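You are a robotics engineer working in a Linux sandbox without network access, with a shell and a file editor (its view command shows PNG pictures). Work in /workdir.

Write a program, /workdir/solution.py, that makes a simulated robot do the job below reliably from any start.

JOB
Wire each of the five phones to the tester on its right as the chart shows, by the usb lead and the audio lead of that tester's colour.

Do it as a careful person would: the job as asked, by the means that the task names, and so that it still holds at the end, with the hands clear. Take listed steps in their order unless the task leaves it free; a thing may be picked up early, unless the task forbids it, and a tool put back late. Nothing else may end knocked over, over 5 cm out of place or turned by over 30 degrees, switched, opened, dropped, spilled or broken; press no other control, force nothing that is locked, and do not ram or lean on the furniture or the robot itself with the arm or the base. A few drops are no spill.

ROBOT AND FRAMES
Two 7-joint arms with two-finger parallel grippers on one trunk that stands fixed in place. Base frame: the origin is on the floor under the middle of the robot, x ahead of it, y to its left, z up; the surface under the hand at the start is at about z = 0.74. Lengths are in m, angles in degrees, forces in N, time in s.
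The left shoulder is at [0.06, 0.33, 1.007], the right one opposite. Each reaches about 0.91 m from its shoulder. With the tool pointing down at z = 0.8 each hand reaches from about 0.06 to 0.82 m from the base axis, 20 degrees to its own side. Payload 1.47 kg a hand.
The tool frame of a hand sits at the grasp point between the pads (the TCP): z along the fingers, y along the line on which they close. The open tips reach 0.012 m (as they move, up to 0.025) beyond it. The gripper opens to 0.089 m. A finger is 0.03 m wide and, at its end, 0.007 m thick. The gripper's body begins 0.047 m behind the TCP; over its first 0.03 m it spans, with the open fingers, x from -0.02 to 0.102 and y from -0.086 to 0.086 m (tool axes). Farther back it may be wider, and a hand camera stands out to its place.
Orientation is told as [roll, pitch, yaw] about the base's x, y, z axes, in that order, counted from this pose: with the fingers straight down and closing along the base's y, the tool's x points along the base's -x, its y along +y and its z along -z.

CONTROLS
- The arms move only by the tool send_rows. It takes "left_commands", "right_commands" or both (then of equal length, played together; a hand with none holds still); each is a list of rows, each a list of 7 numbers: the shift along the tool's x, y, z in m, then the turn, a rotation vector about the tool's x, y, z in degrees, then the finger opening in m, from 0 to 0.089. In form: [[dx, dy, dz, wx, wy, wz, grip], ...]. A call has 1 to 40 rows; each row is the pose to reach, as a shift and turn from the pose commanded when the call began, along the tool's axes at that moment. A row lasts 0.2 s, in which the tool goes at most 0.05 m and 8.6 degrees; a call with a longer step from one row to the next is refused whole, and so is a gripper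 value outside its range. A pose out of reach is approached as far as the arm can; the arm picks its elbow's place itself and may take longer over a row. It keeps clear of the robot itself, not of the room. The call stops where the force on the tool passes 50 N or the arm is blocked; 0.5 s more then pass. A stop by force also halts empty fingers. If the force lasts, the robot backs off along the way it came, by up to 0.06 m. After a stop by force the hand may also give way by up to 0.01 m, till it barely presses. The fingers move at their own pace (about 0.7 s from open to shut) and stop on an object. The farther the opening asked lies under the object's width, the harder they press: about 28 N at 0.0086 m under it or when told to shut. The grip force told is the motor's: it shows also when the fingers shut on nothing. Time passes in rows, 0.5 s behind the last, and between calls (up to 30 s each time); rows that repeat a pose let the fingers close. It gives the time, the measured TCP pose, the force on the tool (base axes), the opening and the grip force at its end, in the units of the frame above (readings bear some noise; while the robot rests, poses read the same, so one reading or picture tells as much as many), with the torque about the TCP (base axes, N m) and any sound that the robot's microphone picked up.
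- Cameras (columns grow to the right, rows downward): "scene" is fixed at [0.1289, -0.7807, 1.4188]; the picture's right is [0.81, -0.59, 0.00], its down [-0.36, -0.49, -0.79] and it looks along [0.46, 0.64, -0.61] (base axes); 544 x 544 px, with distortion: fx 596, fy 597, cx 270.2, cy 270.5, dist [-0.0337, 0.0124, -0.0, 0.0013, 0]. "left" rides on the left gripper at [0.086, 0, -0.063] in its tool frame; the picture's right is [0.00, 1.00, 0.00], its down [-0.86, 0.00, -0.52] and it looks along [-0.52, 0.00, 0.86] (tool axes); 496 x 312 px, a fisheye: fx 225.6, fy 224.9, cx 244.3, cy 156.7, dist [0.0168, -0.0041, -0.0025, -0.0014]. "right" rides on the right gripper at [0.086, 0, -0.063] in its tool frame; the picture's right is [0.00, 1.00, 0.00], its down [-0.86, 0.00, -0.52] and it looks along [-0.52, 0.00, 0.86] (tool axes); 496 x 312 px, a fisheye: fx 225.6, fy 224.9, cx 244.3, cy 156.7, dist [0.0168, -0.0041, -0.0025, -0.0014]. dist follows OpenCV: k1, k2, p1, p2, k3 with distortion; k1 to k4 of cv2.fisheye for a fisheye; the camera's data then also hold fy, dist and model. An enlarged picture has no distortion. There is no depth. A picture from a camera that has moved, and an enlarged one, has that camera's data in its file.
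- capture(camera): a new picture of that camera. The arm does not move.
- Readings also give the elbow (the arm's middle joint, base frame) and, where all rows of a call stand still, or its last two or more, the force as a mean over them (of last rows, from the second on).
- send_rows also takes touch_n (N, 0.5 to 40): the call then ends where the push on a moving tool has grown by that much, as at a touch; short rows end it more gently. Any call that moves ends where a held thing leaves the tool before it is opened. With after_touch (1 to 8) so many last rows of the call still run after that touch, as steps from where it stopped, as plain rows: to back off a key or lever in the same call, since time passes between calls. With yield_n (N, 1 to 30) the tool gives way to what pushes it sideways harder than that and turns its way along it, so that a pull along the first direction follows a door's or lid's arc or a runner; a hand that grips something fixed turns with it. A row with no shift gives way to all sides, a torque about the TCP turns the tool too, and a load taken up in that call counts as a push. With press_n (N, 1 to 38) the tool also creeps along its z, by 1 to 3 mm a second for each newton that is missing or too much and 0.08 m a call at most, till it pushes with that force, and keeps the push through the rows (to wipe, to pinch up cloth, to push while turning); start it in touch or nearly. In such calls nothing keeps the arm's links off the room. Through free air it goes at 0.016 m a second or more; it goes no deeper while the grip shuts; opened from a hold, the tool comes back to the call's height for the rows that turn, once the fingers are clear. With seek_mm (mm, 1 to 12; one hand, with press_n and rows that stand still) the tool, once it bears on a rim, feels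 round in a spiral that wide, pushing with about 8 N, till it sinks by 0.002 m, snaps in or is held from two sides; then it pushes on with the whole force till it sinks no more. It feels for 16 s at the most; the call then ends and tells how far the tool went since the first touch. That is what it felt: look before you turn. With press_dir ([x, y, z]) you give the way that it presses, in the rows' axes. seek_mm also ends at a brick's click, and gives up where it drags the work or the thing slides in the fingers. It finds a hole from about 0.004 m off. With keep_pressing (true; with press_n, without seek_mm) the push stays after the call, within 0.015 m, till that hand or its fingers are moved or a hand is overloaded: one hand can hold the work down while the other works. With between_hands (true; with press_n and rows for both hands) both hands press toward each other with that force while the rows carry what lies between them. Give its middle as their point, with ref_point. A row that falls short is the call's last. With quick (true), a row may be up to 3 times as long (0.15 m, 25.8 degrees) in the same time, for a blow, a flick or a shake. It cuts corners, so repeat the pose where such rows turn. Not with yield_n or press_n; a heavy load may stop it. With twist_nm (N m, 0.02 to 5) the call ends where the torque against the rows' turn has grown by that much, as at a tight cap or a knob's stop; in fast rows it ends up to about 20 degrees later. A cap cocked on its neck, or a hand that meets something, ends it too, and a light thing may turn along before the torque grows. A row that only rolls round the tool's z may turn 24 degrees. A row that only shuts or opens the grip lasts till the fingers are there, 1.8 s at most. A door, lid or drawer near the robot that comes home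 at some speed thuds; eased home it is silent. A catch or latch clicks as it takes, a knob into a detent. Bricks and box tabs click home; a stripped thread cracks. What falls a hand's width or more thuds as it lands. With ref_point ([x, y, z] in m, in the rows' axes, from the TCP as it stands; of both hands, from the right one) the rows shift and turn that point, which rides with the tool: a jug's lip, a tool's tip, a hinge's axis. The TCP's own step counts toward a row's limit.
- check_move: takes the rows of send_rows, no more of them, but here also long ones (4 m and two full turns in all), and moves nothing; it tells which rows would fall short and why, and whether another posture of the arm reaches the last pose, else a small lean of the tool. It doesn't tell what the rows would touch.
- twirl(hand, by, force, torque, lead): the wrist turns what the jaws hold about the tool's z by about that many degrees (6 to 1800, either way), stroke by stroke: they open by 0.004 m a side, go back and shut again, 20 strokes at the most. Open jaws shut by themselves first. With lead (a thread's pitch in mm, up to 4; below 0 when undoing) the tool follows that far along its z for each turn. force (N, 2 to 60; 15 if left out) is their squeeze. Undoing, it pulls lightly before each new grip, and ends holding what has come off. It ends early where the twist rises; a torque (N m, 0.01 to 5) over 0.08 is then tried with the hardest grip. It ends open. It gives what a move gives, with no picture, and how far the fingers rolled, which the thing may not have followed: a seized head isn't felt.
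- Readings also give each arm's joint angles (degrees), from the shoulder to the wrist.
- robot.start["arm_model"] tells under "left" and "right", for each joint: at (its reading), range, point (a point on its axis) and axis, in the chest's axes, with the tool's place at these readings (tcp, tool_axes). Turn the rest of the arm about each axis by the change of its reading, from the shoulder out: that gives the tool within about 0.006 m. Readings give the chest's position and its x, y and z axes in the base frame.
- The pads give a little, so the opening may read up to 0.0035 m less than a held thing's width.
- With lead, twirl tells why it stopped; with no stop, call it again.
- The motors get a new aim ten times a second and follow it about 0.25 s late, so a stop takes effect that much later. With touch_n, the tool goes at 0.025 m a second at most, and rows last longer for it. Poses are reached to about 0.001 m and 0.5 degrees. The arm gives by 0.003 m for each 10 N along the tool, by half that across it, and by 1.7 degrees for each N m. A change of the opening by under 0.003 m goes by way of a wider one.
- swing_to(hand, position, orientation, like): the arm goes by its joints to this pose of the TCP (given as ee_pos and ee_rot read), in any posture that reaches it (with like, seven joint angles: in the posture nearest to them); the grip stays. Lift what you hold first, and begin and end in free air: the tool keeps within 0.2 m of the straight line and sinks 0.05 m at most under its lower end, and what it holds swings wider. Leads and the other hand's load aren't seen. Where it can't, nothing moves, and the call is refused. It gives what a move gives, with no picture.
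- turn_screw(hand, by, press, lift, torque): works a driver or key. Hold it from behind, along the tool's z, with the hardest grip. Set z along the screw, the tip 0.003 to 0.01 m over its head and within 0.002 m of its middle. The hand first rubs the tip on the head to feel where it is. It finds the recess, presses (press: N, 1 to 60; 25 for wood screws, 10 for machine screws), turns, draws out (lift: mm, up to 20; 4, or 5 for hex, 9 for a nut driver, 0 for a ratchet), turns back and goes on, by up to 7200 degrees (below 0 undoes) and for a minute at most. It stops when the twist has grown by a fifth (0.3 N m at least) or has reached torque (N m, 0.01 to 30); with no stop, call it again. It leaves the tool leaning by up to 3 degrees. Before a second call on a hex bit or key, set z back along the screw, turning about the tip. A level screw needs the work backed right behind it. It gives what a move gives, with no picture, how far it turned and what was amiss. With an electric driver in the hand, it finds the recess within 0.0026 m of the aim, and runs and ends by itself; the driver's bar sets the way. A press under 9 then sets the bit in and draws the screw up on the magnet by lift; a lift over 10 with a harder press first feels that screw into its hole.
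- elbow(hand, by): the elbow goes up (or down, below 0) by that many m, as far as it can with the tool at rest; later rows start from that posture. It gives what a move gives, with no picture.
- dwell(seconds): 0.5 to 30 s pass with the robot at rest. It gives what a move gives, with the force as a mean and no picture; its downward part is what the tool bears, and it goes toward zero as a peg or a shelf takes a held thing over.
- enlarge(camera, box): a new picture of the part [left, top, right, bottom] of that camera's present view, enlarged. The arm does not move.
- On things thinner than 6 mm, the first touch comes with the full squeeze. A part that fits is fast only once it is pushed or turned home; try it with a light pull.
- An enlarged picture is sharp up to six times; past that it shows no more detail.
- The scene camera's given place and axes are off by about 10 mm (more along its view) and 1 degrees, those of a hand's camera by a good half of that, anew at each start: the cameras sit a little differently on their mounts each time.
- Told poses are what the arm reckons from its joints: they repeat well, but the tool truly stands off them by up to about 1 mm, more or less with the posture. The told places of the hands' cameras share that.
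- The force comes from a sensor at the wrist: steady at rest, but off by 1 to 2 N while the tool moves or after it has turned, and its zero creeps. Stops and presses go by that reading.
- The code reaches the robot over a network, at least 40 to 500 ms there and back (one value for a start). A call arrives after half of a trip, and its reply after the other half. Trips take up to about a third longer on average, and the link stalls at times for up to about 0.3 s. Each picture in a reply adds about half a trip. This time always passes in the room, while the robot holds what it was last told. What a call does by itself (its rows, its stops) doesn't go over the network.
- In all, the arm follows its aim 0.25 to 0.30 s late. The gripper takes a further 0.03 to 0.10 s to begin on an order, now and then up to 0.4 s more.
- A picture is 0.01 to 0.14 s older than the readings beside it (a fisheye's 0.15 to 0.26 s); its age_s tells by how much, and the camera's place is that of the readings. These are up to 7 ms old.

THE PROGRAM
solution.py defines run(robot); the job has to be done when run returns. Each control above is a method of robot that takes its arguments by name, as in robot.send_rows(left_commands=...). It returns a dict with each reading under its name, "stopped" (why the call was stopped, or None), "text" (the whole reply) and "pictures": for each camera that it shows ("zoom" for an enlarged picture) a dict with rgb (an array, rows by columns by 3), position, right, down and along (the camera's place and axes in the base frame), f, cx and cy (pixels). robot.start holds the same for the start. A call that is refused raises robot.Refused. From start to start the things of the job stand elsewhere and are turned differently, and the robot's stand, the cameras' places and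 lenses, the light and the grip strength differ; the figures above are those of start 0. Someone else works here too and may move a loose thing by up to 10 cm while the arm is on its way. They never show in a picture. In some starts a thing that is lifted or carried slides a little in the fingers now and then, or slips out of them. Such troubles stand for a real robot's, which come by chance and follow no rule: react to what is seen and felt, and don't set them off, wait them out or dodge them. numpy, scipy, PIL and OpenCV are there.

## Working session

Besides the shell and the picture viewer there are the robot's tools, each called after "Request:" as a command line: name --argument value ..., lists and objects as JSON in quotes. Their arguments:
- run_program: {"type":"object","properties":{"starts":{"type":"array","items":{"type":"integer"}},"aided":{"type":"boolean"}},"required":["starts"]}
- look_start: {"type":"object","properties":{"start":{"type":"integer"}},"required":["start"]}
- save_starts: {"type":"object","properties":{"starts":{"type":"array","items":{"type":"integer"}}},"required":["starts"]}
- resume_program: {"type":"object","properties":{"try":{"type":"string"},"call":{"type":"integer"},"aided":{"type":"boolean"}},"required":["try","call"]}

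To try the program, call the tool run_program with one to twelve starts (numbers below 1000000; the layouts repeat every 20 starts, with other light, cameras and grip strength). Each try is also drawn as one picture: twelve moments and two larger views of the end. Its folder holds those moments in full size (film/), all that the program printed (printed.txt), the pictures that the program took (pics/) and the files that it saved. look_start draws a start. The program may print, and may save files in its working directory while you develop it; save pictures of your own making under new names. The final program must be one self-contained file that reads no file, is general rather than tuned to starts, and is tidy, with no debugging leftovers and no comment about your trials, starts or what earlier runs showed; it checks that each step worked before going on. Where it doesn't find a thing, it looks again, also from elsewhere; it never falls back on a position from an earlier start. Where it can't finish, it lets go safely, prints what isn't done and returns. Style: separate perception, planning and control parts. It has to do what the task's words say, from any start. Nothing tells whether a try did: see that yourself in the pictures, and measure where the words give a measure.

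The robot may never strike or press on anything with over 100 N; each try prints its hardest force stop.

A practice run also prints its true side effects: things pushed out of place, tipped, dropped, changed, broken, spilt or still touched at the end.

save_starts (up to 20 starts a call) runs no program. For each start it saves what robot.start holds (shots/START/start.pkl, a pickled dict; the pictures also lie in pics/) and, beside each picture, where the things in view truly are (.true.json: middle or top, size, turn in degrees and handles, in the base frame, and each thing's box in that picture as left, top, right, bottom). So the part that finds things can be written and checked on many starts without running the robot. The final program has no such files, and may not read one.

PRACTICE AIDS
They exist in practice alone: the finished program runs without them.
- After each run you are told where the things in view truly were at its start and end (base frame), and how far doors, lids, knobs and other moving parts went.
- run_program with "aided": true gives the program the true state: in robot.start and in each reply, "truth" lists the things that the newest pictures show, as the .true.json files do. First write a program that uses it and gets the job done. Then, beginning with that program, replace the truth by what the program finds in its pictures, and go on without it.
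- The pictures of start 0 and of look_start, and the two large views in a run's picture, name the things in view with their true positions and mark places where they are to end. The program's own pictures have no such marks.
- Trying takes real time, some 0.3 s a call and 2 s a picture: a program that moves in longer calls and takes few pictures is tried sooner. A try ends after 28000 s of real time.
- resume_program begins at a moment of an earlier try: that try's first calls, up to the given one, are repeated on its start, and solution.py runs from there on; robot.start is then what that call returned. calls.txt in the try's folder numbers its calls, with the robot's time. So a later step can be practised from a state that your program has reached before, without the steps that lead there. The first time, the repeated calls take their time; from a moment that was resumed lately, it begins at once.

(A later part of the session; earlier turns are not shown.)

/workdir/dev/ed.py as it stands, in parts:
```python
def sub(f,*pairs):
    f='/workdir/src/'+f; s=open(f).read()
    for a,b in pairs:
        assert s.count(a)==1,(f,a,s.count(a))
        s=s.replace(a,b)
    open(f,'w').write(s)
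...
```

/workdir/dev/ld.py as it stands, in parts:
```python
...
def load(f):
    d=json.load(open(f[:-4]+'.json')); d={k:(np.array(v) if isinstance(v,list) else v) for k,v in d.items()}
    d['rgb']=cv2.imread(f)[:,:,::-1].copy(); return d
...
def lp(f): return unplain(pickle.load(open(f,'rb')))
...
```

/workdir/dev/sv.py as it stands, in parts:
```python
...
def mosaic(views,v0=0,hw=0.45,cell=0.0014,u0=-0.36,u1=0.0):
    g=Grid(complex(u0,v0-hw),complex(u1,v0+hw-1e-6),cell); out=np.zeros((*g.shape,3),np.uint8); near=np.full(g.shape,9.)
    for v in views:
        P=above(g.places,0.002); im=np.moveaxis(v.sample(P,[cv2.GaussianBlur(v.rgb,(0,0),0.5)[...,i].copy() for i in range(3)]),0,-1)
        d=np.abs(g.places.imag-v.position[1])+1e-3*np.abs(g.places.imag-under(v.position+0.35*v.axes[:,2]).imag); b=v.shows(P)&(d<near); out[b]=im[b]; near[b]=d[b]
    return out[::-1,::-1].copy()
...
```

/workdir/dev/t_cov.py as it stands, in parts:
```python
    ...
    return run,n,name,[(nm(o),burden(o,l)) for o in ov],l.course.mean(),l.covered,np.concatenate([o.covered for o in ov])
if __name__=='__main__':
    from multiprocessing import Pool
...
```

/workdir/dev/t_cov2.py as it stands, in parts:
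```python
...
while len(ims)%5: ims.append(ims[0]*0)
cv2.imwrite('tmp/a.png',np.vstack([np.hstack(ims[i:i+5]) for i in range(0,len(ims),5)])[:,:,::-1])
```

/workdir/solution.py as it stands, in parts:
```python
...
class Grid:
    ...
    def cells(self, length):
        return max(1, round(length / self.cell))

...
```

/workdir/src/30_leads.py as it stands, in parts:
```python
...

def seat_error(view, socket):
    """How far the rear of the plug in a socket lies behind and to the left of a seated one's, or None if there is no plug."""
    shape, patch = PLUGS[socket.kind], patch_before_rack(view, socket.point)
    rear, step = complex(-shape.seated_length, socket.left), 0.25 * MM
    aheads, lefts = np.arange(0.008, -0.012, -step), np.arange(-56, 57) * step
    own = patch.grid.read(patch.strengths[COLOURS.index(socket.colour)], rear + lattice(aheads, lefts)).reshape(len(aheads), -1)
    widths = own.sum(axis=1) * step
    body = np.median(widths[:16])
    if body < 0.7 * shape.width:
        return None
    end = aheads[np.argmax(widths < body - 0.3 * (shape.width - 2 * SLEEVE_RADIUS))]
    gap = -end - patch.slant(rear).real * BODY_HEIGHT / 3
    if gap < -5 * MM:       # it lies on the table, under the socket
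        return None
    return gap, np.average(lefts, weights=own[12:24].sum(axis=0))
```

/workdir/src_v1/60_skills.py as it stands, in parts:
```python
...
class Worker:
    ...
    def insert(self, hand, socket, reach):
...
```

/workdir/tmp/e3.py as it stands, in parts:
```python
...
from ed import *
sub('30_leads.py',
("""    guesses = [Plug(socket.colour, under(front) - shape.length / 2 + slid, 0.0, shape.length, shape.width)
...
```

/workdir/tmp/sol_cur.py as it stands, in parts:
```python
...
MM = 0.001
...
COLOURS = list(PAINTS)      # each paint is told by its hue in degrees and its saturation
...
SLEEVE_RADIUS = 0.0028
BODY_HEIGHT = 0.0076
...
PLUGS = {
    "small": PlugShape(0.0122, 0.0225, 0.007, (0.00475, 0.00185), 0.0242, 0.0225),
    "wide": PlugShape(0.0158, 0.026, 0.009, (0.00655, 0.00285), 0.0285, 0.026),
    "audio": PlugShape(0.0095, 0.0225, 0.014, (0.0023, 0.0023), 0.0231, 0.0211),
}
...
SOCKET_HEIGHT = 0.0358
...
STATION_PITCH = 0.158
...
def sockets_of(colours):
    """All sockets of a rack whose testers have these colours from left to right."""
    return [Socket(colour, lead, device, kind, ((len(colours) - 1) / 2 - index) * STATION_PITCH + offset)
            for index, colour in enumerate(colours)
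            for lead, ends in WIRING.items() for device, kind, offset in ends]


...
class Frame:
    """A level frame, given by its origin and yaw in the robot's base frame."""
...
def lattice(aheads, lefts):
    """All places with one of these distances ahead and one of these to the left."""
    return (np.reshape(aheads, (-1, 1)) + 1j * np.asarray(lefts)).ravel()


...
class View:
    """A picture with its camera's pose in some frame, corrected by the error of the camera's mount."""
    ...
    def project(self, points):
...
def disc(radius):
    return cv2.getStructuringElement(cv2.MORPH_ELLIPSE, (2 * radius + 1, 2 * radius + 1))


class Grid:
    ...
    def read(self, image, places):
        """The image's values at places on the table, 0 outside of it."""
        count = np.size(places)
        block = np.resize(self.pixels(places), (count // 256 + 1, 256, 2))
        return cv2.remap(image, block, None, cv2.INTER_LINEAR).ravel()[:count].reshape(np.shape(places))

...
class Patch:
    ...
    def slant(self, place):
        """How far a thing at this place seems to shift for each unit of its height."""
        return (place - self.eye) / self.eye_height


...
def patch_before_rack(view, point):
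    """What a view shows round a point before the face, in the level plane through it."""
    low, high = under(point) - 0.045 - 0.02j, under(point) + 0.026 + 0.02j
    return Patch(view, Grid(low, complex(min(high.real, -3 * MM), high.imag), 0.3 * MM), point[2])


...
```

View /workdir/runs/034_start161/film.png

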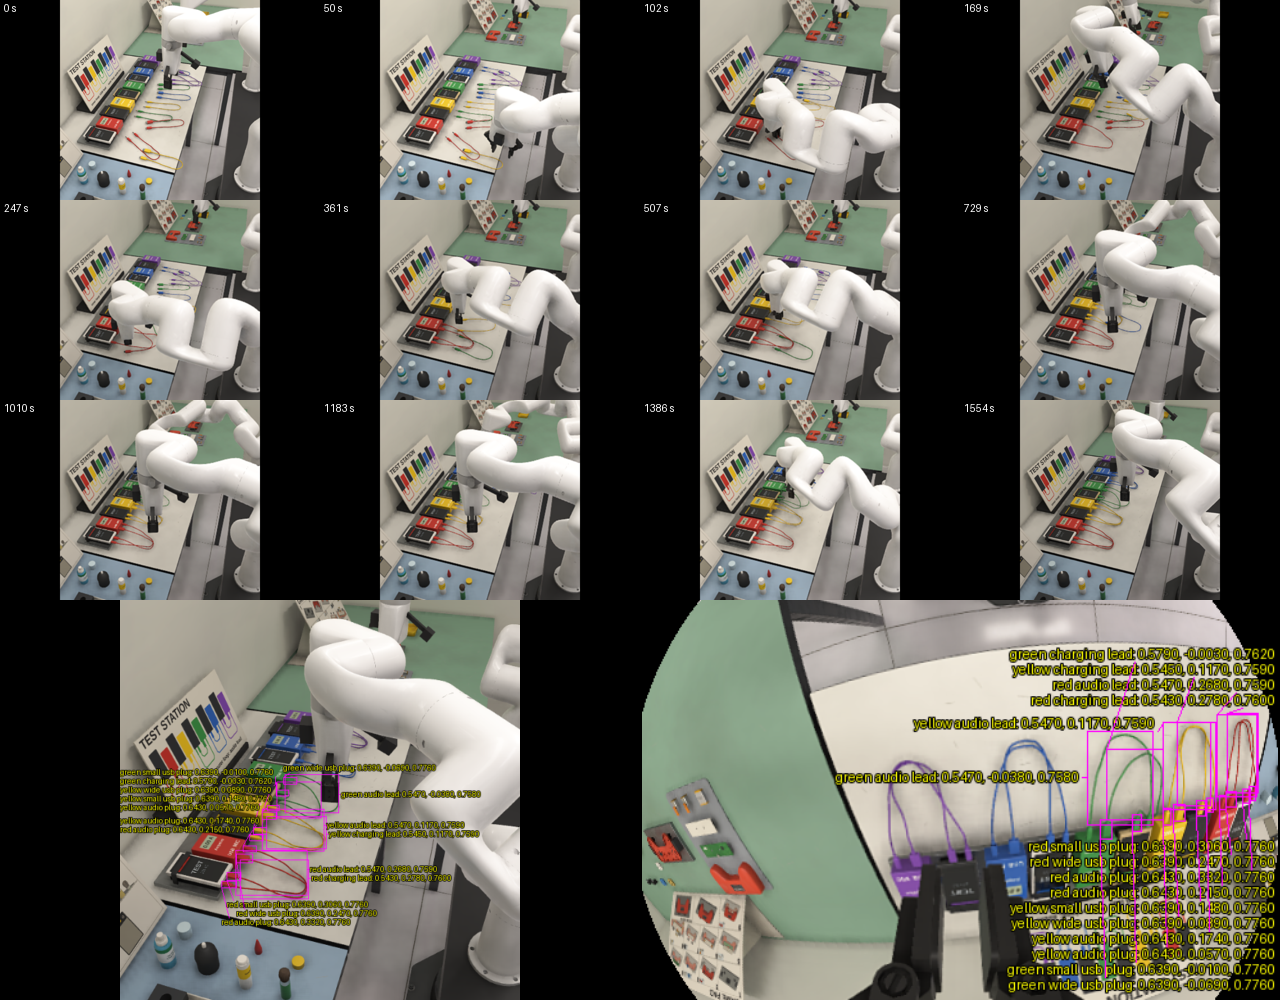

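```bash
cd /workdir && cat > dev/last_pics.py <<'E'
# last close picture of each station, from a clean run's pics; args run:face_x:centre_y
import sys,glob,json; sys.path.insert(0,'dev')
from ld import *
def view_of(f,frame):
    d=json.load(open(f)); d={k:np.array(v) if isinstance(v,list) else v for k,v in d.items()}; d['rgb']=cv2.imread(f[:-4]+'png')[:,:,::-1]
    return View(d,frame,np.zeros(6))
def files(run): return sorted(glob.glob(f'runs/{run}/pics/*zoom.json'),key=lambda f:int(f.split('/')[-1].split('_')[0]))
def top(v,left,u0=0.012,u1=-0.05,hw=0.078,cell=0.0004,z=SOCKET_HEIGHT):
    A,L=np.meshgrid(np.arange(u0,u1,-cell),left+np.arange(hw,-hw,-cell),indexing='ij')
    px=v.project(np.stack([A,L,0*A+z],-1).reshape(-1,3)).reshape(*A.shape,2).astype(np.float32)
    return cv2.remap(np.ascontiguousarray(v.rgb[:,:,::-1]),px[...,0],px[...,1],cv2.INTER_LINEAR)
if __name__=='__main__':
    rows=[]
    for a in sys.argv[1:]:
        run,x,y=a.split(':'); frame=Frame(np.array([float(x),float(y),0.74])); last={}
        for f in files(run)[-60:]:
            v=view_of(f,frame)
            if 0.19<v.position[2]<0.24 and v.position[0]>-0.16:
                i=int(round(2-v.position[1]/STATION_PITCH))
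                if 0<=i<5 and abs(v.position[1]-(2-i)*STATION_PITCH)<0.035: last[i]=v,f.split('/')[-1][:-10]
        row=[]
        for i in range(5):
            im=top(last[i][0],(2-i)*STATION_PITCH); cv2.putText(im,run[9:]+' #'+last[i][1],(130,im.shape[0]-4),0,0.45,(255,0,255),1); row.append(im[:155,:390])
        rows.append(np.hstack(row))
    cv2.imwrite('tmp/a.png',np.vstack(rows))
E
python3 dev/last_pics.py 034_start160:0.6:-0.042 034_start161:0.65:-0.042 034_start162:0.7:-0.042 034_start163:0.55:-0.142 034_start164:0.6:-0.042 034_start165:0.7:0.008 && cp tmp/a.png tmp/b.png && python3 dev/last_pics.py 034_start166:0.6:-0.042 034_start167:0.65:-0.092 034_start168:0.7:0.008 034_start169:0.6:-0.042 034_start170:0.65:-0.042 034_start171:0.55:-0.042
```

```text
(no output)
```

View /workdir/tmp/b.png

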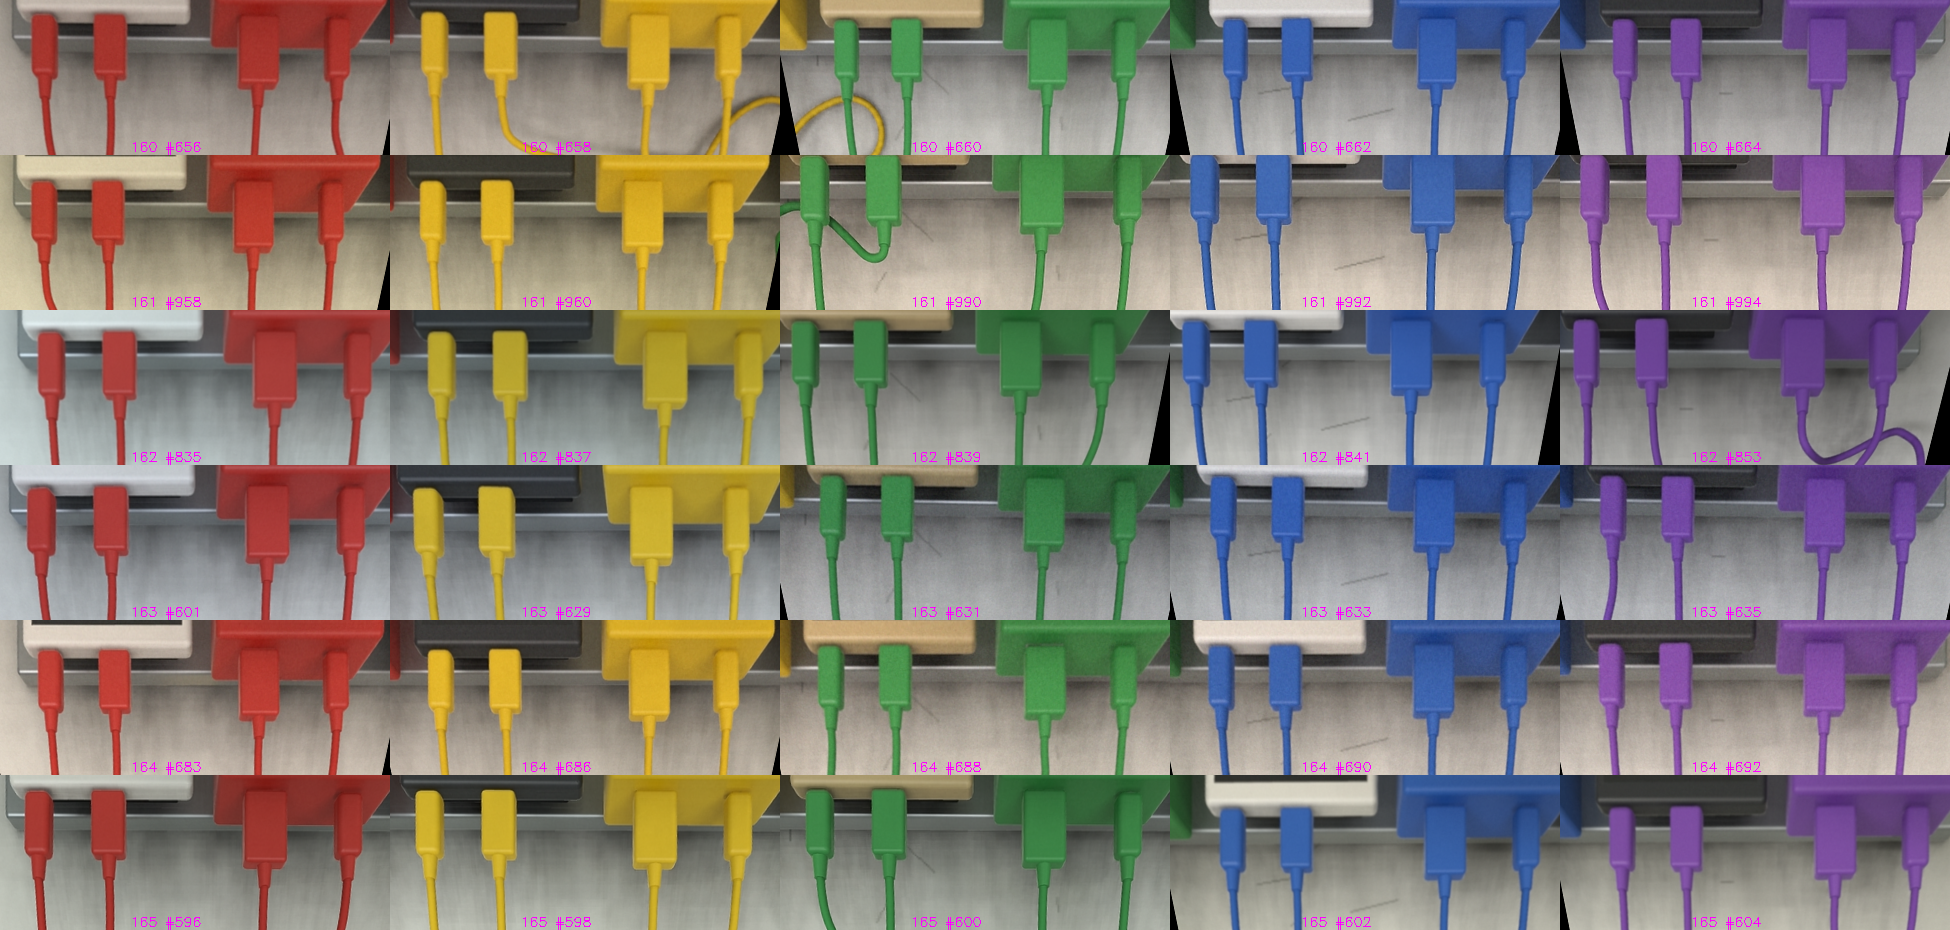

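View /workdir/tmp/a.png

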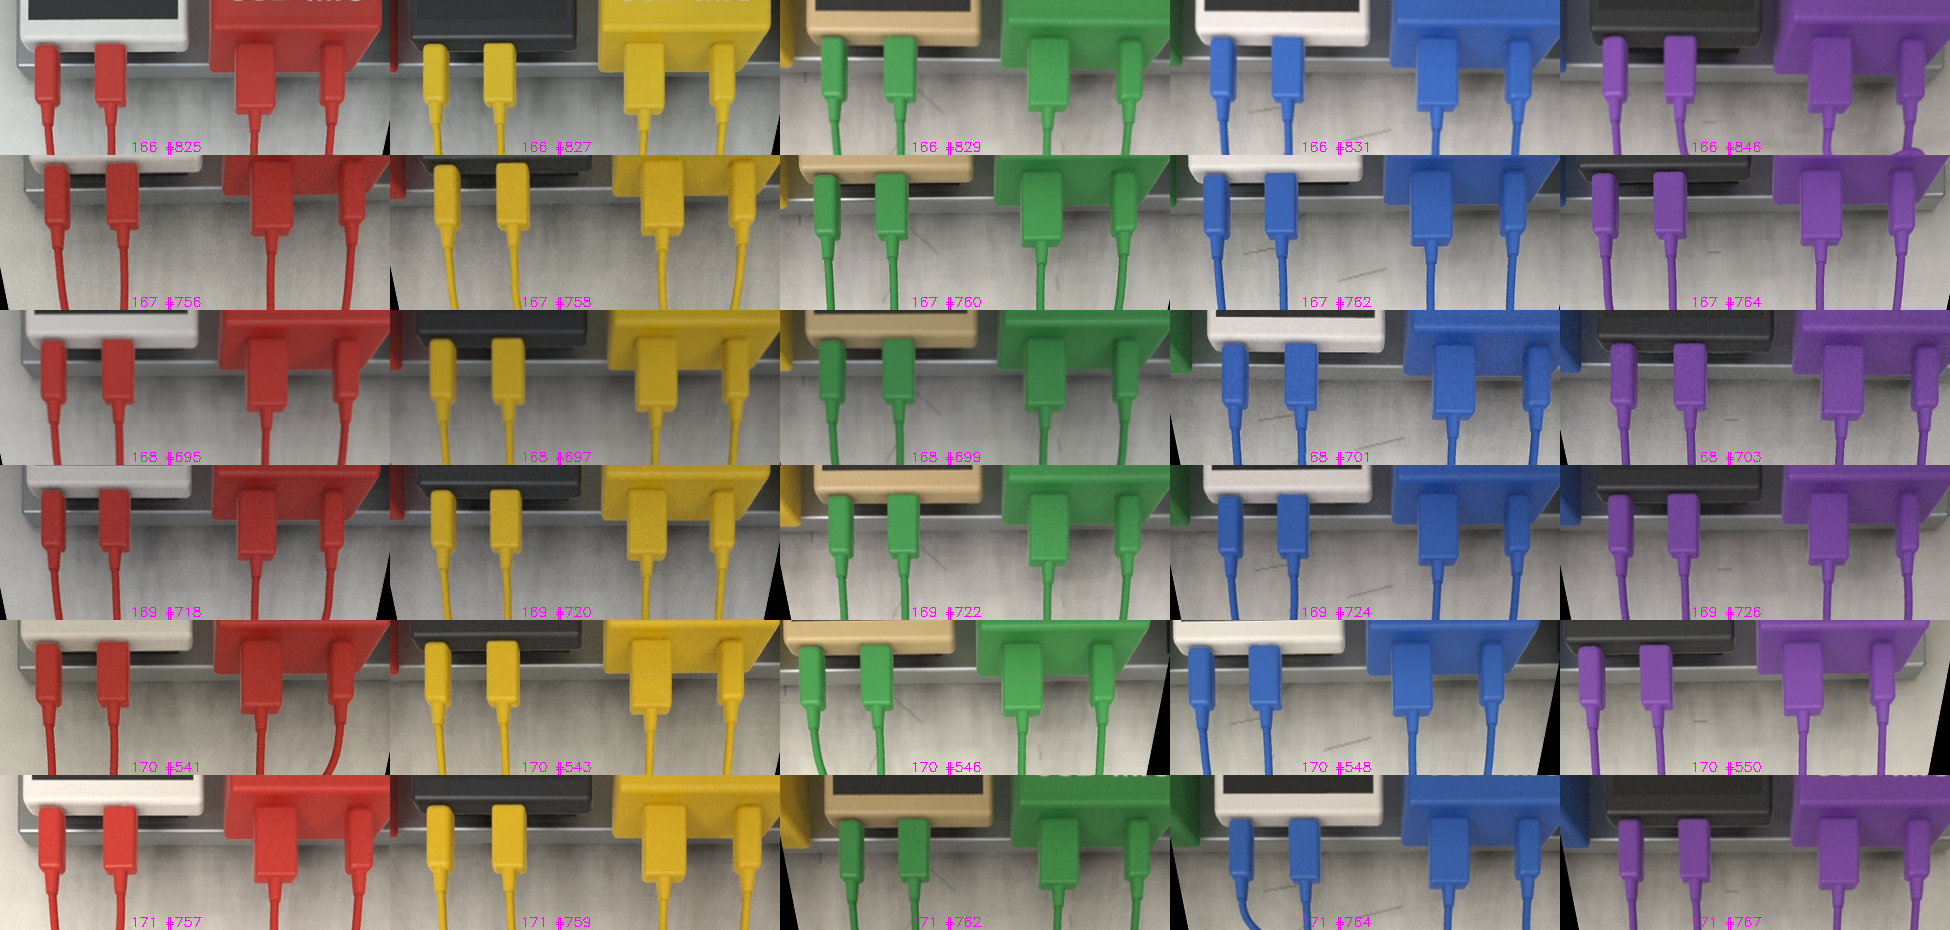

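```bash
cd /workdir && cp solution.py tmp/final_034.py && cmp solution.py runs/034_start161/solution.py; grep -n -i -E "stop|force" runs/034_start171/calls.txt | head; head -3 runs/034_start171/calls.txt; cat runs/034_start171/printed.txt; python3 - <<'E'
import sys; sys.path.insert(0,'dev')
from last_pics import *
frame=Frame(np.array([0.65,-0.042,0.74])); ims=[]
for f in files('034_start161'):
    v=view_of(f,frame)
    if 0.19<v.position[2]<0.24 and v.position[0]>-0.16 and -0.02<v.position[1]<0.11 and v.axes[0,2]>0.4 and abs(v.axes[1,2])<0.05:
        im=top(v,0.045,0.03,-0.05,0.04,0.0003); cv2.putText(im,f.split('/')[-1][:-10],(3,im.shape[0]-4),0,0.5,(255,0,255),1); ims.append(im[:266,:266])
print(len(ims)); ims=ims[-21:]
while len(ims)%7: ims.append(ims[0]*0)
cv2.imwrite('tmp/a.png',np.vstack([np.hstack(ims[i:i+7]) for i in range(0,len(ims),7)]))
E
```

```text
1 3.8 s swing_to
2 8.3 s swing_to
3 10.5 s send_rows
All plugs are seated.
7
```

View /workdir/tmp/a.png

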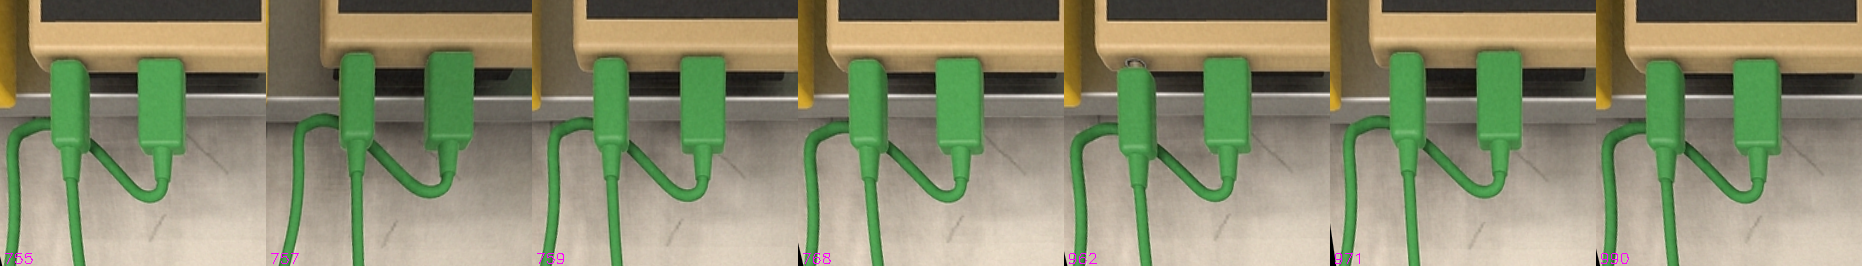

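```bash
cd /workdir && cat dev/ld.py | head -30 && cat > dev/t_seat2.py <<'E'
import sys; sys.path.insert(0,'dev')
from last_pics import *
def new_error(view, socket, k=19):
    shape, patch = PLUGS[socket.kind], patch_before_rack(view, socket.point)
    rear, step = complex(-shape.seated_length, socket.left), 0.25 * MM
    aheads, lefts = np.arange(0.008, -0.012, -step), np.arange(-56, 57) * step
    strength=patch.strengths[COLOURS.index(socket.colour)]
    if k: strength=cv2.morphologyEx(strength, cv2.MORPH_OPEN, np.ones((k,k),np.uint8))
    own = patch.grid.read(strength, rear + lattice(aheads, lefts)).reshape(len(aheads), -1)
    widths = own.sum(axis=1) * step
    body = np.median(widths[:16])
    if body < 0.7 * shape.width: return None
    end = aheads[np.argmax(widths < body - 0.3 * (shape.width - 2 * SLEEVE_RADIUS))]
    gap = -end - patch.slant(rear).real * BODY_HEIGHT / 3
    if gap < -5 * MM: return None
    return gap, np.average(lefts, weights=own[12:24].sum(axis=0)), body/shape.width
def one(f):
    v,so=lp(f); return [(f,s.kind,new_error(v,s,0),new_error(v,s,15)) for s in so]
fm=lambda e: e and '%.1f/%.1f/%.2f'%(e[0]*1e3,e[1]*1e3,e[2])
if __name__=='__main__':
    from multiprocessing import Pool
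    so=[s for s in sockets_of(COLOURS) if s.colour=='green']
    for n in (755,757,759,768,962,971,990):
        v=view_of(f'runs/034_start161/pics/{n}_zoom.json',Frame(np.array([0.65+0.0125,-0.042+0.0025,0.74])))
        print(n,[(fm(new_error(v,s,0)),fm(new_error(v,s,15))) for s in so[0:3:2]])
    R=sum(Pool(2).map(one,sorted(glob.glob('runs/03[0-3]*/seat*.pkl')),chunksize=8),[])
    for k in PLUGS:
        A=np.array([(*a,*b) for f,kk,a,b in R if kk==k and a and b]); d=A[:,3:]-A[:,:3]
        print(k,len(A),'d gap',np.percentile(d[:,0]*1e3,[1,10,50,90,99]).round(2),'d skew',np.percentile(d[:,1]*1e3,[1,10,50,90,99]).round(2),'body',np.percentile(A[:,5],[0,1,50,99]).round(2))
    for f,k,a,b in R:
        if bool(a)!=bool(b) or a and (abs(a[0]-b[0])>0.8e-3 or abs(a[1]-b[1])>0.8e-3): print(f[5:],k,fm(a),fm(b))
E
time python3 dev/t_seat2.py
```

```text
import glob,json,cv2,numpy as np,sys,types
def src(parts=None):
    fs=sorted(glob.glob('/workdir/src/*.py'))
    return ''.join(open(f).read() for f in fs)
m=types.ModuleType('sol'); sys.modules['sol']=m; open('/workdir/tmp/sol_cur.py','w').write(src()); exec(compile(src(),'/workdir/tmp/sol_cur.py','exec'),m.__dict__)
globals().update({k:v for k,v in m.__dict__.items() if not k.startswith('__')})
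def load(f):
    d=json.load(open(f[:-4]+'.json')); d={k:(np.array(v) if isinstance(v,list) else v) for k,v in d.items()}
    d['rgb']=cv2.imread(f)[:,:,::-1].copy(); return d
np.set_printoptions(suppress=True,precision=4,linewidth=200)
def truth(st,cam='left'):
    out={}
    for cam in('left','right','scene'):
        for x in json.load(open(f'shots/{st}/pics/000_{cam}.true.json'))['things']: out[(x['name'],tuple(x['centre']))]=x
    return list(out.values())
import pickle
def unplain(o):
    if isinstance(o,dict) and '_' in o:
        d=dict(o); t=d.pop('_')
        if t=='View':
            v=View.__new__(View); v.__dict__.update(d); v.rgb=d['picture']['rgb']; return v
        return m.__dict__[t](**d)
    if isinstance(o,list): return [unplain(i) for i in o]
    if isinstance(o,dict) and 'rgb' not in o: return {k:unplain(v) for k,v in o.items()}
    return o
def lp(f): return unplain(pickle.load(open(f,'rb')))
def mm(p):
    p=np.array(p,float); return '['+' '.join(['%.1f'%(v*1000) for v in p[:3]]+['%.1f'%(v/DEG) for v in p[3:]])+']'
def cmm(c): return '(%.1f,%.1f)'%(c.real*1000,c.imag*1000)
m.log=print; m.save=lambda *a:None; m.mm=mm; m.cmm=cmm
755 [('3.7/1.9/1.15', '3.5/1.9/1.15'), ('8.9/4.4/1.22', '3.7/3.5/1.20')]
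757 [('2.2/-4.7/1.18', '1.7/-4.7/1.17'), ('10.2/1.2/1.07', '3.9/-1.8/1.06')]
759 [('3.8/-1.0/1.11', '3.6/-1.0/1.11'), (None, '3.6/1.0/1.10')]
768 [('3.7/1.8/1.15', '3.4/1.8/1.14'), ('9.7/3.5/1.21', '1.4/3.4/1.20')]
962 [('3.7/1.4/1.15', '3.2/1.4/1.14'), (None, '5.9/2.5/1.18')]
971 [('2.7/-0.5/1.11', '2.7/-0.5/1.11'), (None, '1.9/1.8/1.11')]
990 [('3.9/2.0/1.16', '3.7/2.0/1.15'), (None, '1.9/3.6/1.19')]
small 217 d gap [-1.46 -0.75  0.    0.    0.25] d skew [-0.27 -0.01  0.    0.01  0.03] body [0.98 1.03 1.07 1.18]
wide 232 d gap [-1.5  -0.25  0.    0.    0.  ] d skew [-0.04 -0.02 -0.    0.01  0.03] body [0.95 0.99 1.05 1.17]
audio 454 d gap [-2.87 -2.25 -0.25  0.    0.25] d skew [-0.02 -0.01  0.    0.01  0.02] body [0.86 0.92 1.1  1.23]
030_start140/seat01.pkl audio 0.0/0.2/1.10 -2.2/0.2/1.09
030_start140/seat01.pkl audio -0.2/-0.2/1.15 -2.0/-0.2/1.14
030_start140/seat02.pkl audio 0.0/0.2/1.11 -2.5/0.2/1.10
030_start140/seat03.pkl audio -0.8/0.5/1.08 -3.1/0.5/1.07
030_start140/seat03.pkl audio -0.8/-0.2/1.08 -1.8/-0.2/1.07
030_start141/seat01.pkl audio -0.2/0.0/1.09 -2.2/0.0/1.08
030_start141/seat05.pkl audio -0.3/0.1/1.08 -2.8/0.1/1.07
030_start141/seat06.pkl audio -0.0/0.1/1.12 -2.3/0.1/1.11
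030_start141/seat08.pkl audio 0.3/0.0/1.09 -2.2/0.0/1.08
030_start141/seat10.pkl audio -0.3/-0.2/1.08 -2.8/-0.2/1.07
030_start141/seat11.pkl audio -0.3/-0.1/1.11 -2.8/-0.1/1.10
030_start141/seat13.pkl audio 0.3/0.0/1.09 -1.7/0.0/1.08
030_start141/seat15.pkl audio -0.0/-0.0/1.08 -2.5/-0.0/1.07
030_start146/seat04.pkl small -1.8/1.3/1.41 1.2/0.3/1.08
030_start146/seat04.pkl audio None -2.3/-0.1/1.17
030_start146/seat05.pkl audio None 0.2/-2.4/1.07
030_start146/seat06.pkl audio None 0.9/-2.3/1.05
030_start146/seat11.pkl small 1.9/2.8/1.09 1.7/-0.5/1.08
030_start146/seat17.pkl small 0.4/0.9/1.09 -0.8/0.9/1.08
030_start146/seat18.pkl audio 0.4/0.1/1.02 -0.6/0.1/1.01
030_start146/seat21.pkl audio 0.5/0.1/1.12 -1.5/0.1/1.11
030_start146/seat23.pkl small 1.0/0.7/1.06 -0.5/0.4/1.06
030_start146/seat23.pkl audio 1.9/0.0/1.08 0.7/0.0/1.07
030_start146/seat24.pkl audio 9.5/0.4/1.01 1.8/0.4/1.00
030_start146/seat25.pkl audio 1.1/0.3/1.02 0.1/0.3/1.02
030_start146/seat30.pkl audio 0.7/0.2/1.09 -1.3/0.2/1.08
030_start149/seat03.pkl audio 0.1/-0.3/1.08 -2.2/-0.4/1.08
030_start150/seat03.pkl audio 0.1/0.2/1.10 -2.2/0.2/1.09
030_start151/seat01.pkl audio 0.3/0.3/1.13 -1.7/0.3/1.12
030_start151/seat03.pkl audio 0.3/0.4/1.07 -1.9/0.4/1.06
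030_start151/seat04.pkl audio 0.1/0.7/1.12 -1.9/0.7/1.12
030_start152/seat01.pkl audio 0.3/-0.4/1.06 -2.2/-0.4/1.05
030_start152/seat04.pkl audio 0.5/-0.2/1.12 -1.7/-0.2/1.12
030_start152/seat10.pkl audio 0.8/0.1/1.12 -1.2/0.1/1.12
030_start152/seat11.pkl audio 0.8/0.3/1.08 -1.5/0.3/1.07
030_start152/seat14.pkl wide 1.3/1.3/1.23 0.3/1.0/1.21
030_start152/seat14.pkl audio 0.3/-0.2/1.11 -2.0/-0.2/1.10
030_start152/seat14.pkl audio 5.8/1.8/1.15 1.0/0.0/1.14
030_start152/seat17.pkl audio 0.5/-0.7/1.12 -1.5/-0.7/1.11
030_start152/seat18.pkl audio 1.0/-0.2/1.08 -1.2/-0.2/1.07
030_start153/seat03.pkl audio -0.2/0.1/1.08 -2.7/0.1/1.07
030_start154/seat03.pkl audio -0.1/0.2/1.11 -2.4/0.2/1.10
030_start156/seat05.pkl audio -0.3/0.3/1.09 -2.5/0.4/1.08
030_start156/seat08.pkl audio -0.1/-0.1/1.10 -2.4/-0.1/1.09
030_start156/seat10.pkl audio -0.5/0.3/1.10 -2.5/0.3/1.09
030_start157/seat01.pkl audio 0.4/0.1/1.10 -1.8/0.1/1.09
030_start157/seat03.pkl audio -0.2/-0.2/1.07 -2.5/-0.2/1.06
031_start123/seat01.pkl audio 0.3/-0.2/1.09 -2.2/-0.2/1.08
031_start123/seat03.pkl audio 0.4/0.1/1.09 -1.9/0.1/1.09
031_start123/seat05.pkl audio None 9.7/0.0/1.03
031_start123/seat07.pkl wide 0.4/7.0/0.95 -1.3/7.0/0.95
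031_start123/seat07.pkl audio 8.9/-0.1/1.08 6.4/-0.1/1.08
031_start123/seat09.pkl audio -0.3/-0.2/1.16 -2.5/-0.2/1.16
031_start123/seat11.pkl audio 9.6/-0.2/1.09 -1.9/-0.2/1.08
031_start123/seat15.pkl audio 9.6/0.1/1.09 -2.1/0.1/1.09
031_start123/seat16.pkl audio 0.6/0.3/1.03 -2.4/0.3/1.02
031_start139/seat01.pkl audio -0.0/0.3/1.10 -2.5/0.3/1.09
031_start139/seat03.pkl audio 0.5/0.2/1.10 -1.8/0.1/1.09
031_start139/seat05.pkl audio -0.2/-0.4/1.17 -2.4/-0.4/1.16
031_start139/seat06.pkl wide 0.8/7.0/0.95 -0.7/7.0/0.95
031_start139/seat06.pkl audio -0.0/0.0/1.10 -2.3/-0.0/1.10
031_start139/seat08.pkl audio 0.2/-0.2/1.10 -2.3/-0.2/1.09
031_start139/seat09.pkl small 1.2/5.1/1.10 -0.3/5.0/1.10
031_start139/seat11.pkl small 0.2/4.7/1.15 -0.8/4.6/1.15
032_start123/seat01.pkl audio 0.1/0.4/1.10 -1.9/0.4/1.09
032_start123/seat02.pkl audio 0.3/0.0/1.04 -2.4/-0.0/1.03
032_start123/seat04.pkl audio 0.3/-0.1/1.10 -1.7/-0.1/1.09
032_start123/seat05.pkl audio 0.4/-0.1/1.09 -1.9/-0.1/1.09
032_start123/seat06.pkl audio 0.3/0.2/1.03 -2.4/0.2/1.03
032_start123/seat09.pkl wide 1.9/6.3/1.03 0.4/6.3/1.03
032_start123/seat09.pkl audio 0.1/0.2/1.10 -1.9/0.2/1.10
032_start123/seat11.pkl audio -0.3/0.1/1.17 -2.3/0.1/1.16
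032_start123/seat12.pkl audio 0.3/-0.0/1.10 -1.7/-0.0/1.09
032_start123/seat13.pkl audio 0.6/-0.2/1.10 -1.7/-0.2/1.09
032_start123/seat17.pkl audio -0.0/0.0/1.16 -2.0/0.0/1.16
032_start123/seat18.pkl audio 1.6/0.2/1.09 -0.4/0.1/1.09
032_start139/seat01.pkl audio -0.0/0.1/1.11 -2.3/0.1/1.10
032_start139/seat03.pkl audio -0.2/-0.0/1.18 -2.4/-0.0/1.17
032_start139/seat04.pkl audio 0.2/-0.0/1.12 -2.0/-0.0/1.10
032_start139/seat05.pkl small 0.8/4.4/1.15 -0.2/4.4/1.15
032_start139/seat05.pkl audio -0.0/0.1/1.11 -2.5/0.1/1.10
032_start139/seat06.pkl small 2.0/4.6/1.09 -0.3/4.6/1.09
032_start139/seat07.pkl audio -0.1/0.2/1.18 -2.1/0.2/1.17
032_start139/seat08.pkl audio 0.2/0.2/1.11 -2.1/0.2/1.09
032_start139/seat09.pkl audio 0.2/0.2/1.10 -2.3/0.2/1.10
032_start139/seat11.pkl audio -0.4/0.2/1.18 -2.7/0.1/1.17
032_start139/seat12.pkl audio -0.0/-0.1/1.10 -2.3/-0.1/1.09
032_start139/seat13.pkl audio -0.0/-0.0/1.11 -2.3/-0.0/1.10
032_start139/seat15.pkl audio -0.4/0.0/1.18 -2.4/0.0/1.17
032_start139/seat16.pkl audio 0.2/-0.1/1.11 -2.0/-0.1/1.10
032_start139/seat17.pkl audio -0.3/0.1/1.11 -2.5/0.1/1.10
032_start139/seat19.pkl audio -0.2/0.3/1.18 -2.4/0.3/1.17
032_start139/seat20.pkl audio 1.2/0.5/1.10 -1.0/0.5/1.09
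033_start139/seat01.pkl audio -0.0/0.1/1.11 -2.0/0.1/1.10
033_start139/seat05.pkl wide 1.8/6.2/1.05 -0.2/6.2/1.05
033_start139/seat05.pkl audio 0.2/0.4/1.11 -2.3/0.4/1.10
033_start139/seat06.pkl audio -0.8/0.1/1.23 -2.6/0.1/1.22
033_start139/seat07.pkl audio 0.5/0.1/1.11 -1.8/0.1/1.11
033_start139/seat09.pkl audio 0.2/0.4/1.10 -2.3/0.4/1.09
real	0m39.708s
user	1m9.974s
sys	0m6.634s
```

```bash
cd /workdir && cat > dev/sv_clean.py <<'E'
# surveys of a clean run: run:face_x:centre_y first last [v0 hw]
import sys; sys.path.insert(0,'dev')
from last_pics import *
from sv import mosaic
run,x,y=sys.argv[1].split(':'); frame=Frame(np.array([float(x),float(y),0.74])); a,b=int(sys.argv[2]),int(sys.argv[3])
v0,hw=map(float,sys.argv[4:6]) if len(sys.argv)>4 else (0,0.45)
num=lambda f:int(f.split('/')[-1].split('_')[0]); groups=[]
for f in files(run):
    if json.load(open(f))['position'][2]>1.06:
        if groups and num(f)==num(groups[-1][-1])+1: groups[-1].append(f)
        else: groups.append([f])
groups=[g for g in groups if len(g)==4]; print(len(groups)); ims=[]
for i,g in list(enumerate(groups,1))[a-1:b]:
    im=mosaic([view_of(f,frame) for f in g],v0,hw,0.0019); cv2.putText(im,'s%d #%d'%(i,num(g[0])),(4,im.shape[0]-6),0,0.5,(255,0,255),1); ims.append(np.pad(im,((0,3),(0,3),(0,0))))
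c=min(1950//ims[0].shape[1],len(ims))
while len(ims)%c: ims.append(ims[0]*0)
cv2.imwrite('tmp/a.png',np.vstack([np.hstack(ims[i:i+c]) for i in range(0,len(ims),c)])[:,:,::-1])
E
python3 dev/sv_clean.py 034_start171:0.55:-0.042 1 28
```

```text
40
```

View /workdir/tmp/a.png

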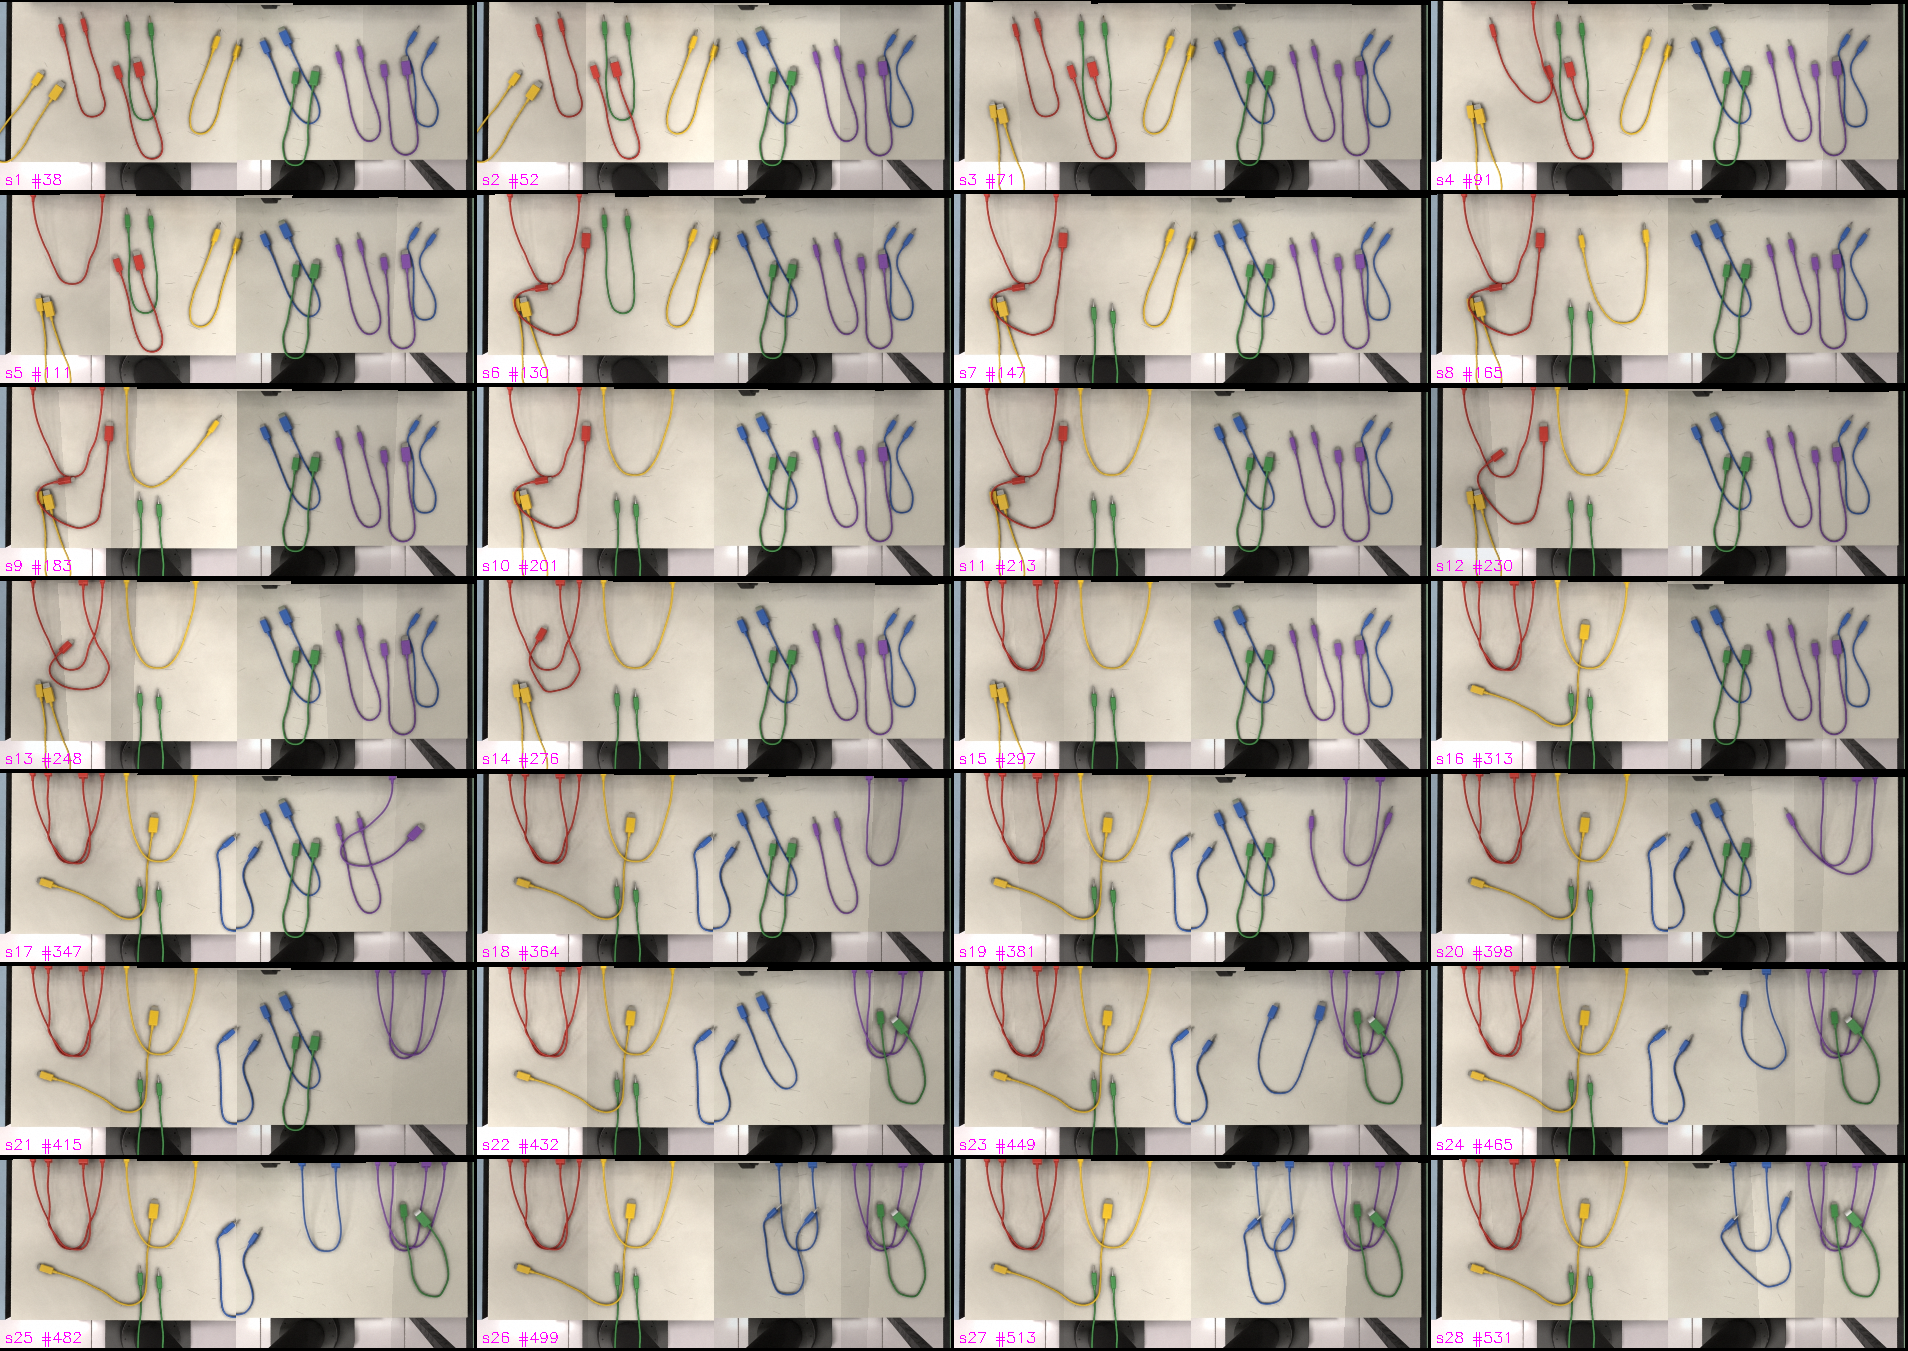

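```bash
cd /workdir && python3 - <<'E'
s=open('dev/t_seat2.py').read()
s=s.replace("if k: strength=cv2.morphologyEx(strength, cv2.MORPH_OPEN, np.ones((k,k),np.uint8))",
"""if k:
        thick=cv2.morphologyEx(cv2.morphologyEx(strength, cv2.MORPH_CLOSE, disc(2)), cv2.MORPH_OPEN, np.ones((k,k),np.uint8))
        strength=strength*(cv2.dilate(thick,disc(3))>0.35)""")
s=s.replace("new_error(v,s,15)","new_error(v,s,17)")
open('dev/t_seat2.py','w').write(s)
E
python3 dev/t_seat2.py | head -50
```

```text
755 [('3.7/1.9/1.15', '3.7/1.9/1.15'), ('8.9/4.4/1.22', '4.9/3.5/1.22')]
757 [('2.2/-4.7/1.18', '2.2/-4.7/1.18'), ('10.2/1.2/1.07', '4.9/-2.8/1.07')]
759 [('3.8/-1.0/1.11', '3.8/-1.0/1.11'), (None, '5.1/0.7/1.11')]
768 [('3.7/1.8/1.15', '3.7/1.8/1.15'), ('9.7/3.5/1.21', '4.7/3.2/1.21')]
962 [('3.7/1.4/1.15', '3.7/1.4/1.15'), (None, '6.9/2.4/1.19')]
971 [('2.7/-0.5/1.11', '2.7/-0.5/1.11'), (None, '3.6/1.3/1.12')]
990 [('3.9/2.0/1.16', '3.9/2.0/1.16'), (None, '5.2/3.5/1.20')]
small 217 d gap [-0.21  0.    0.    0.    0.  ] d skew [-0.26 -0.    0.    0.    0.  ] body [1.02 1.03 1.07 1.18]
wide 232 d gap [0. 0. 0. 0. 0.] d skew [-0. -0. -0.  0.  0.] body [0.95 1.   1.05 1.17]
audio 454 d gap [-0.49  0.    0.    0.    0.  ] d skew [-0. -0.  0.  0.  0.] body [0.87 0.93 1.11 1.24]
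030_start146/seat04.pkl small -1.8/1.3/1.41 2.0/0.8/1.10
030_start146/seat04.pkl audio None -1.8/0.4/1.13
030_start146/seat11.pkl small 1.9/2.8/1.09 1.9/-0.3/1.09
030_start146/seat23.pkl small 1.0/0.7/1.06 -0.0/0.4/1.06
030_start146/seat24.pkl audio 9.5/0.4/1.01 2.0/0.4/1.01
030_start152/seat14.pkl audio 5.8/1.8/1.15 1.0/-0.1/1.14
031_start123/seat05.pkl audio None 8.0/0.0/1.04
031_start123/seat15.pkl audio 9.6/0.1/1.09 8.4/0.1/1.09
```

```bash
cd /workdir && python3 - <<'E'
import sys; sys.path.insert(0,'dev')
from ed import *
sub('30_leads.py',('''def seat_error(view, socket):
    """How far the rear of the plug in a socket lies behind and to the left of a seated one's, or None if there is no plug."""
''','''def without_cables(grid, strength):
    """The strength of a colour at thick things only."""
    side = 2 * grid.cells(2.4 * MM) + 1
    thick = cv2.morphologyEx(cv2.morphologyEx(strength, cv2.MORPH_CLOSE, disc(2)), cv2.MORPH_OPEN, np.ones((side, side), np.uint8))
    return strength * (cv2.dilate(thick, disc(3)) > 0.35)


def seat_error(view, socket):
    """How far the rear of the plug in a socket lies behind and to the left of a seated one's, or None if there is no plug."""
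'''),('''    own = patch.grid.read(patch.strengths[COLOURS.index(socket.colour)], rear + lattice(aheads, lefts)).reshape(len(aheads), -1)
''','''    bodies = without_cables(patch.grid, patch.strengths[COLOURS.index(socket.colour)])
    own = patch.grid.read(bodies, rear + lattice(aheads, lefts)).reshape(len(aheads), -1)
'''))
E
python3 - <<'E'
import sys; sys.path.insert(0,'/workdir/dev')
import os; os.chdir('/workdir')
from t_seat2 import *
for f in ['runs/030_start152/seat14.pkl','runs/030_start146/seat24.pkl','runs/033_start139/seat01.pkl']:
    v,so=lp(f); print([(np.round(np.array(seat_error(v,s))*1e3,1).tolist(),fm(new_error(v,s,17))) for s in so])
E
python3 dev/clean.py; cp solution.py tmp/clean_v12.py; rm -rf src_v12; cp -r src src_v12; dev/mk.sh
```

```text
[([0.3, -0.1], '0.3/-0.1/1.08'), ([1.3, 1.3], '1.3/1.3/1.23'), ([0.3, -0.2], '0.3/-0.2/1.11'), ([1.0, -0.1], '1.0/-0.1/1.14')]
[([2.0, 0.4], '2.0/0.4/1.01')]
[([0.0, 0.3], '0.0/0.3/1.08'), ([0.3, -6.0], '0.3/-6.0/1.07'), ([-0.0, 0.1], '-0.0/0.1/1.11'), ([-0.3, -0.1], '-0.3/-0.1/1.12')]
once: ['__str__']
unknown: set()
lines 1968 long: []
io: ['log(', 'print(', 'print(', 'print(']
```

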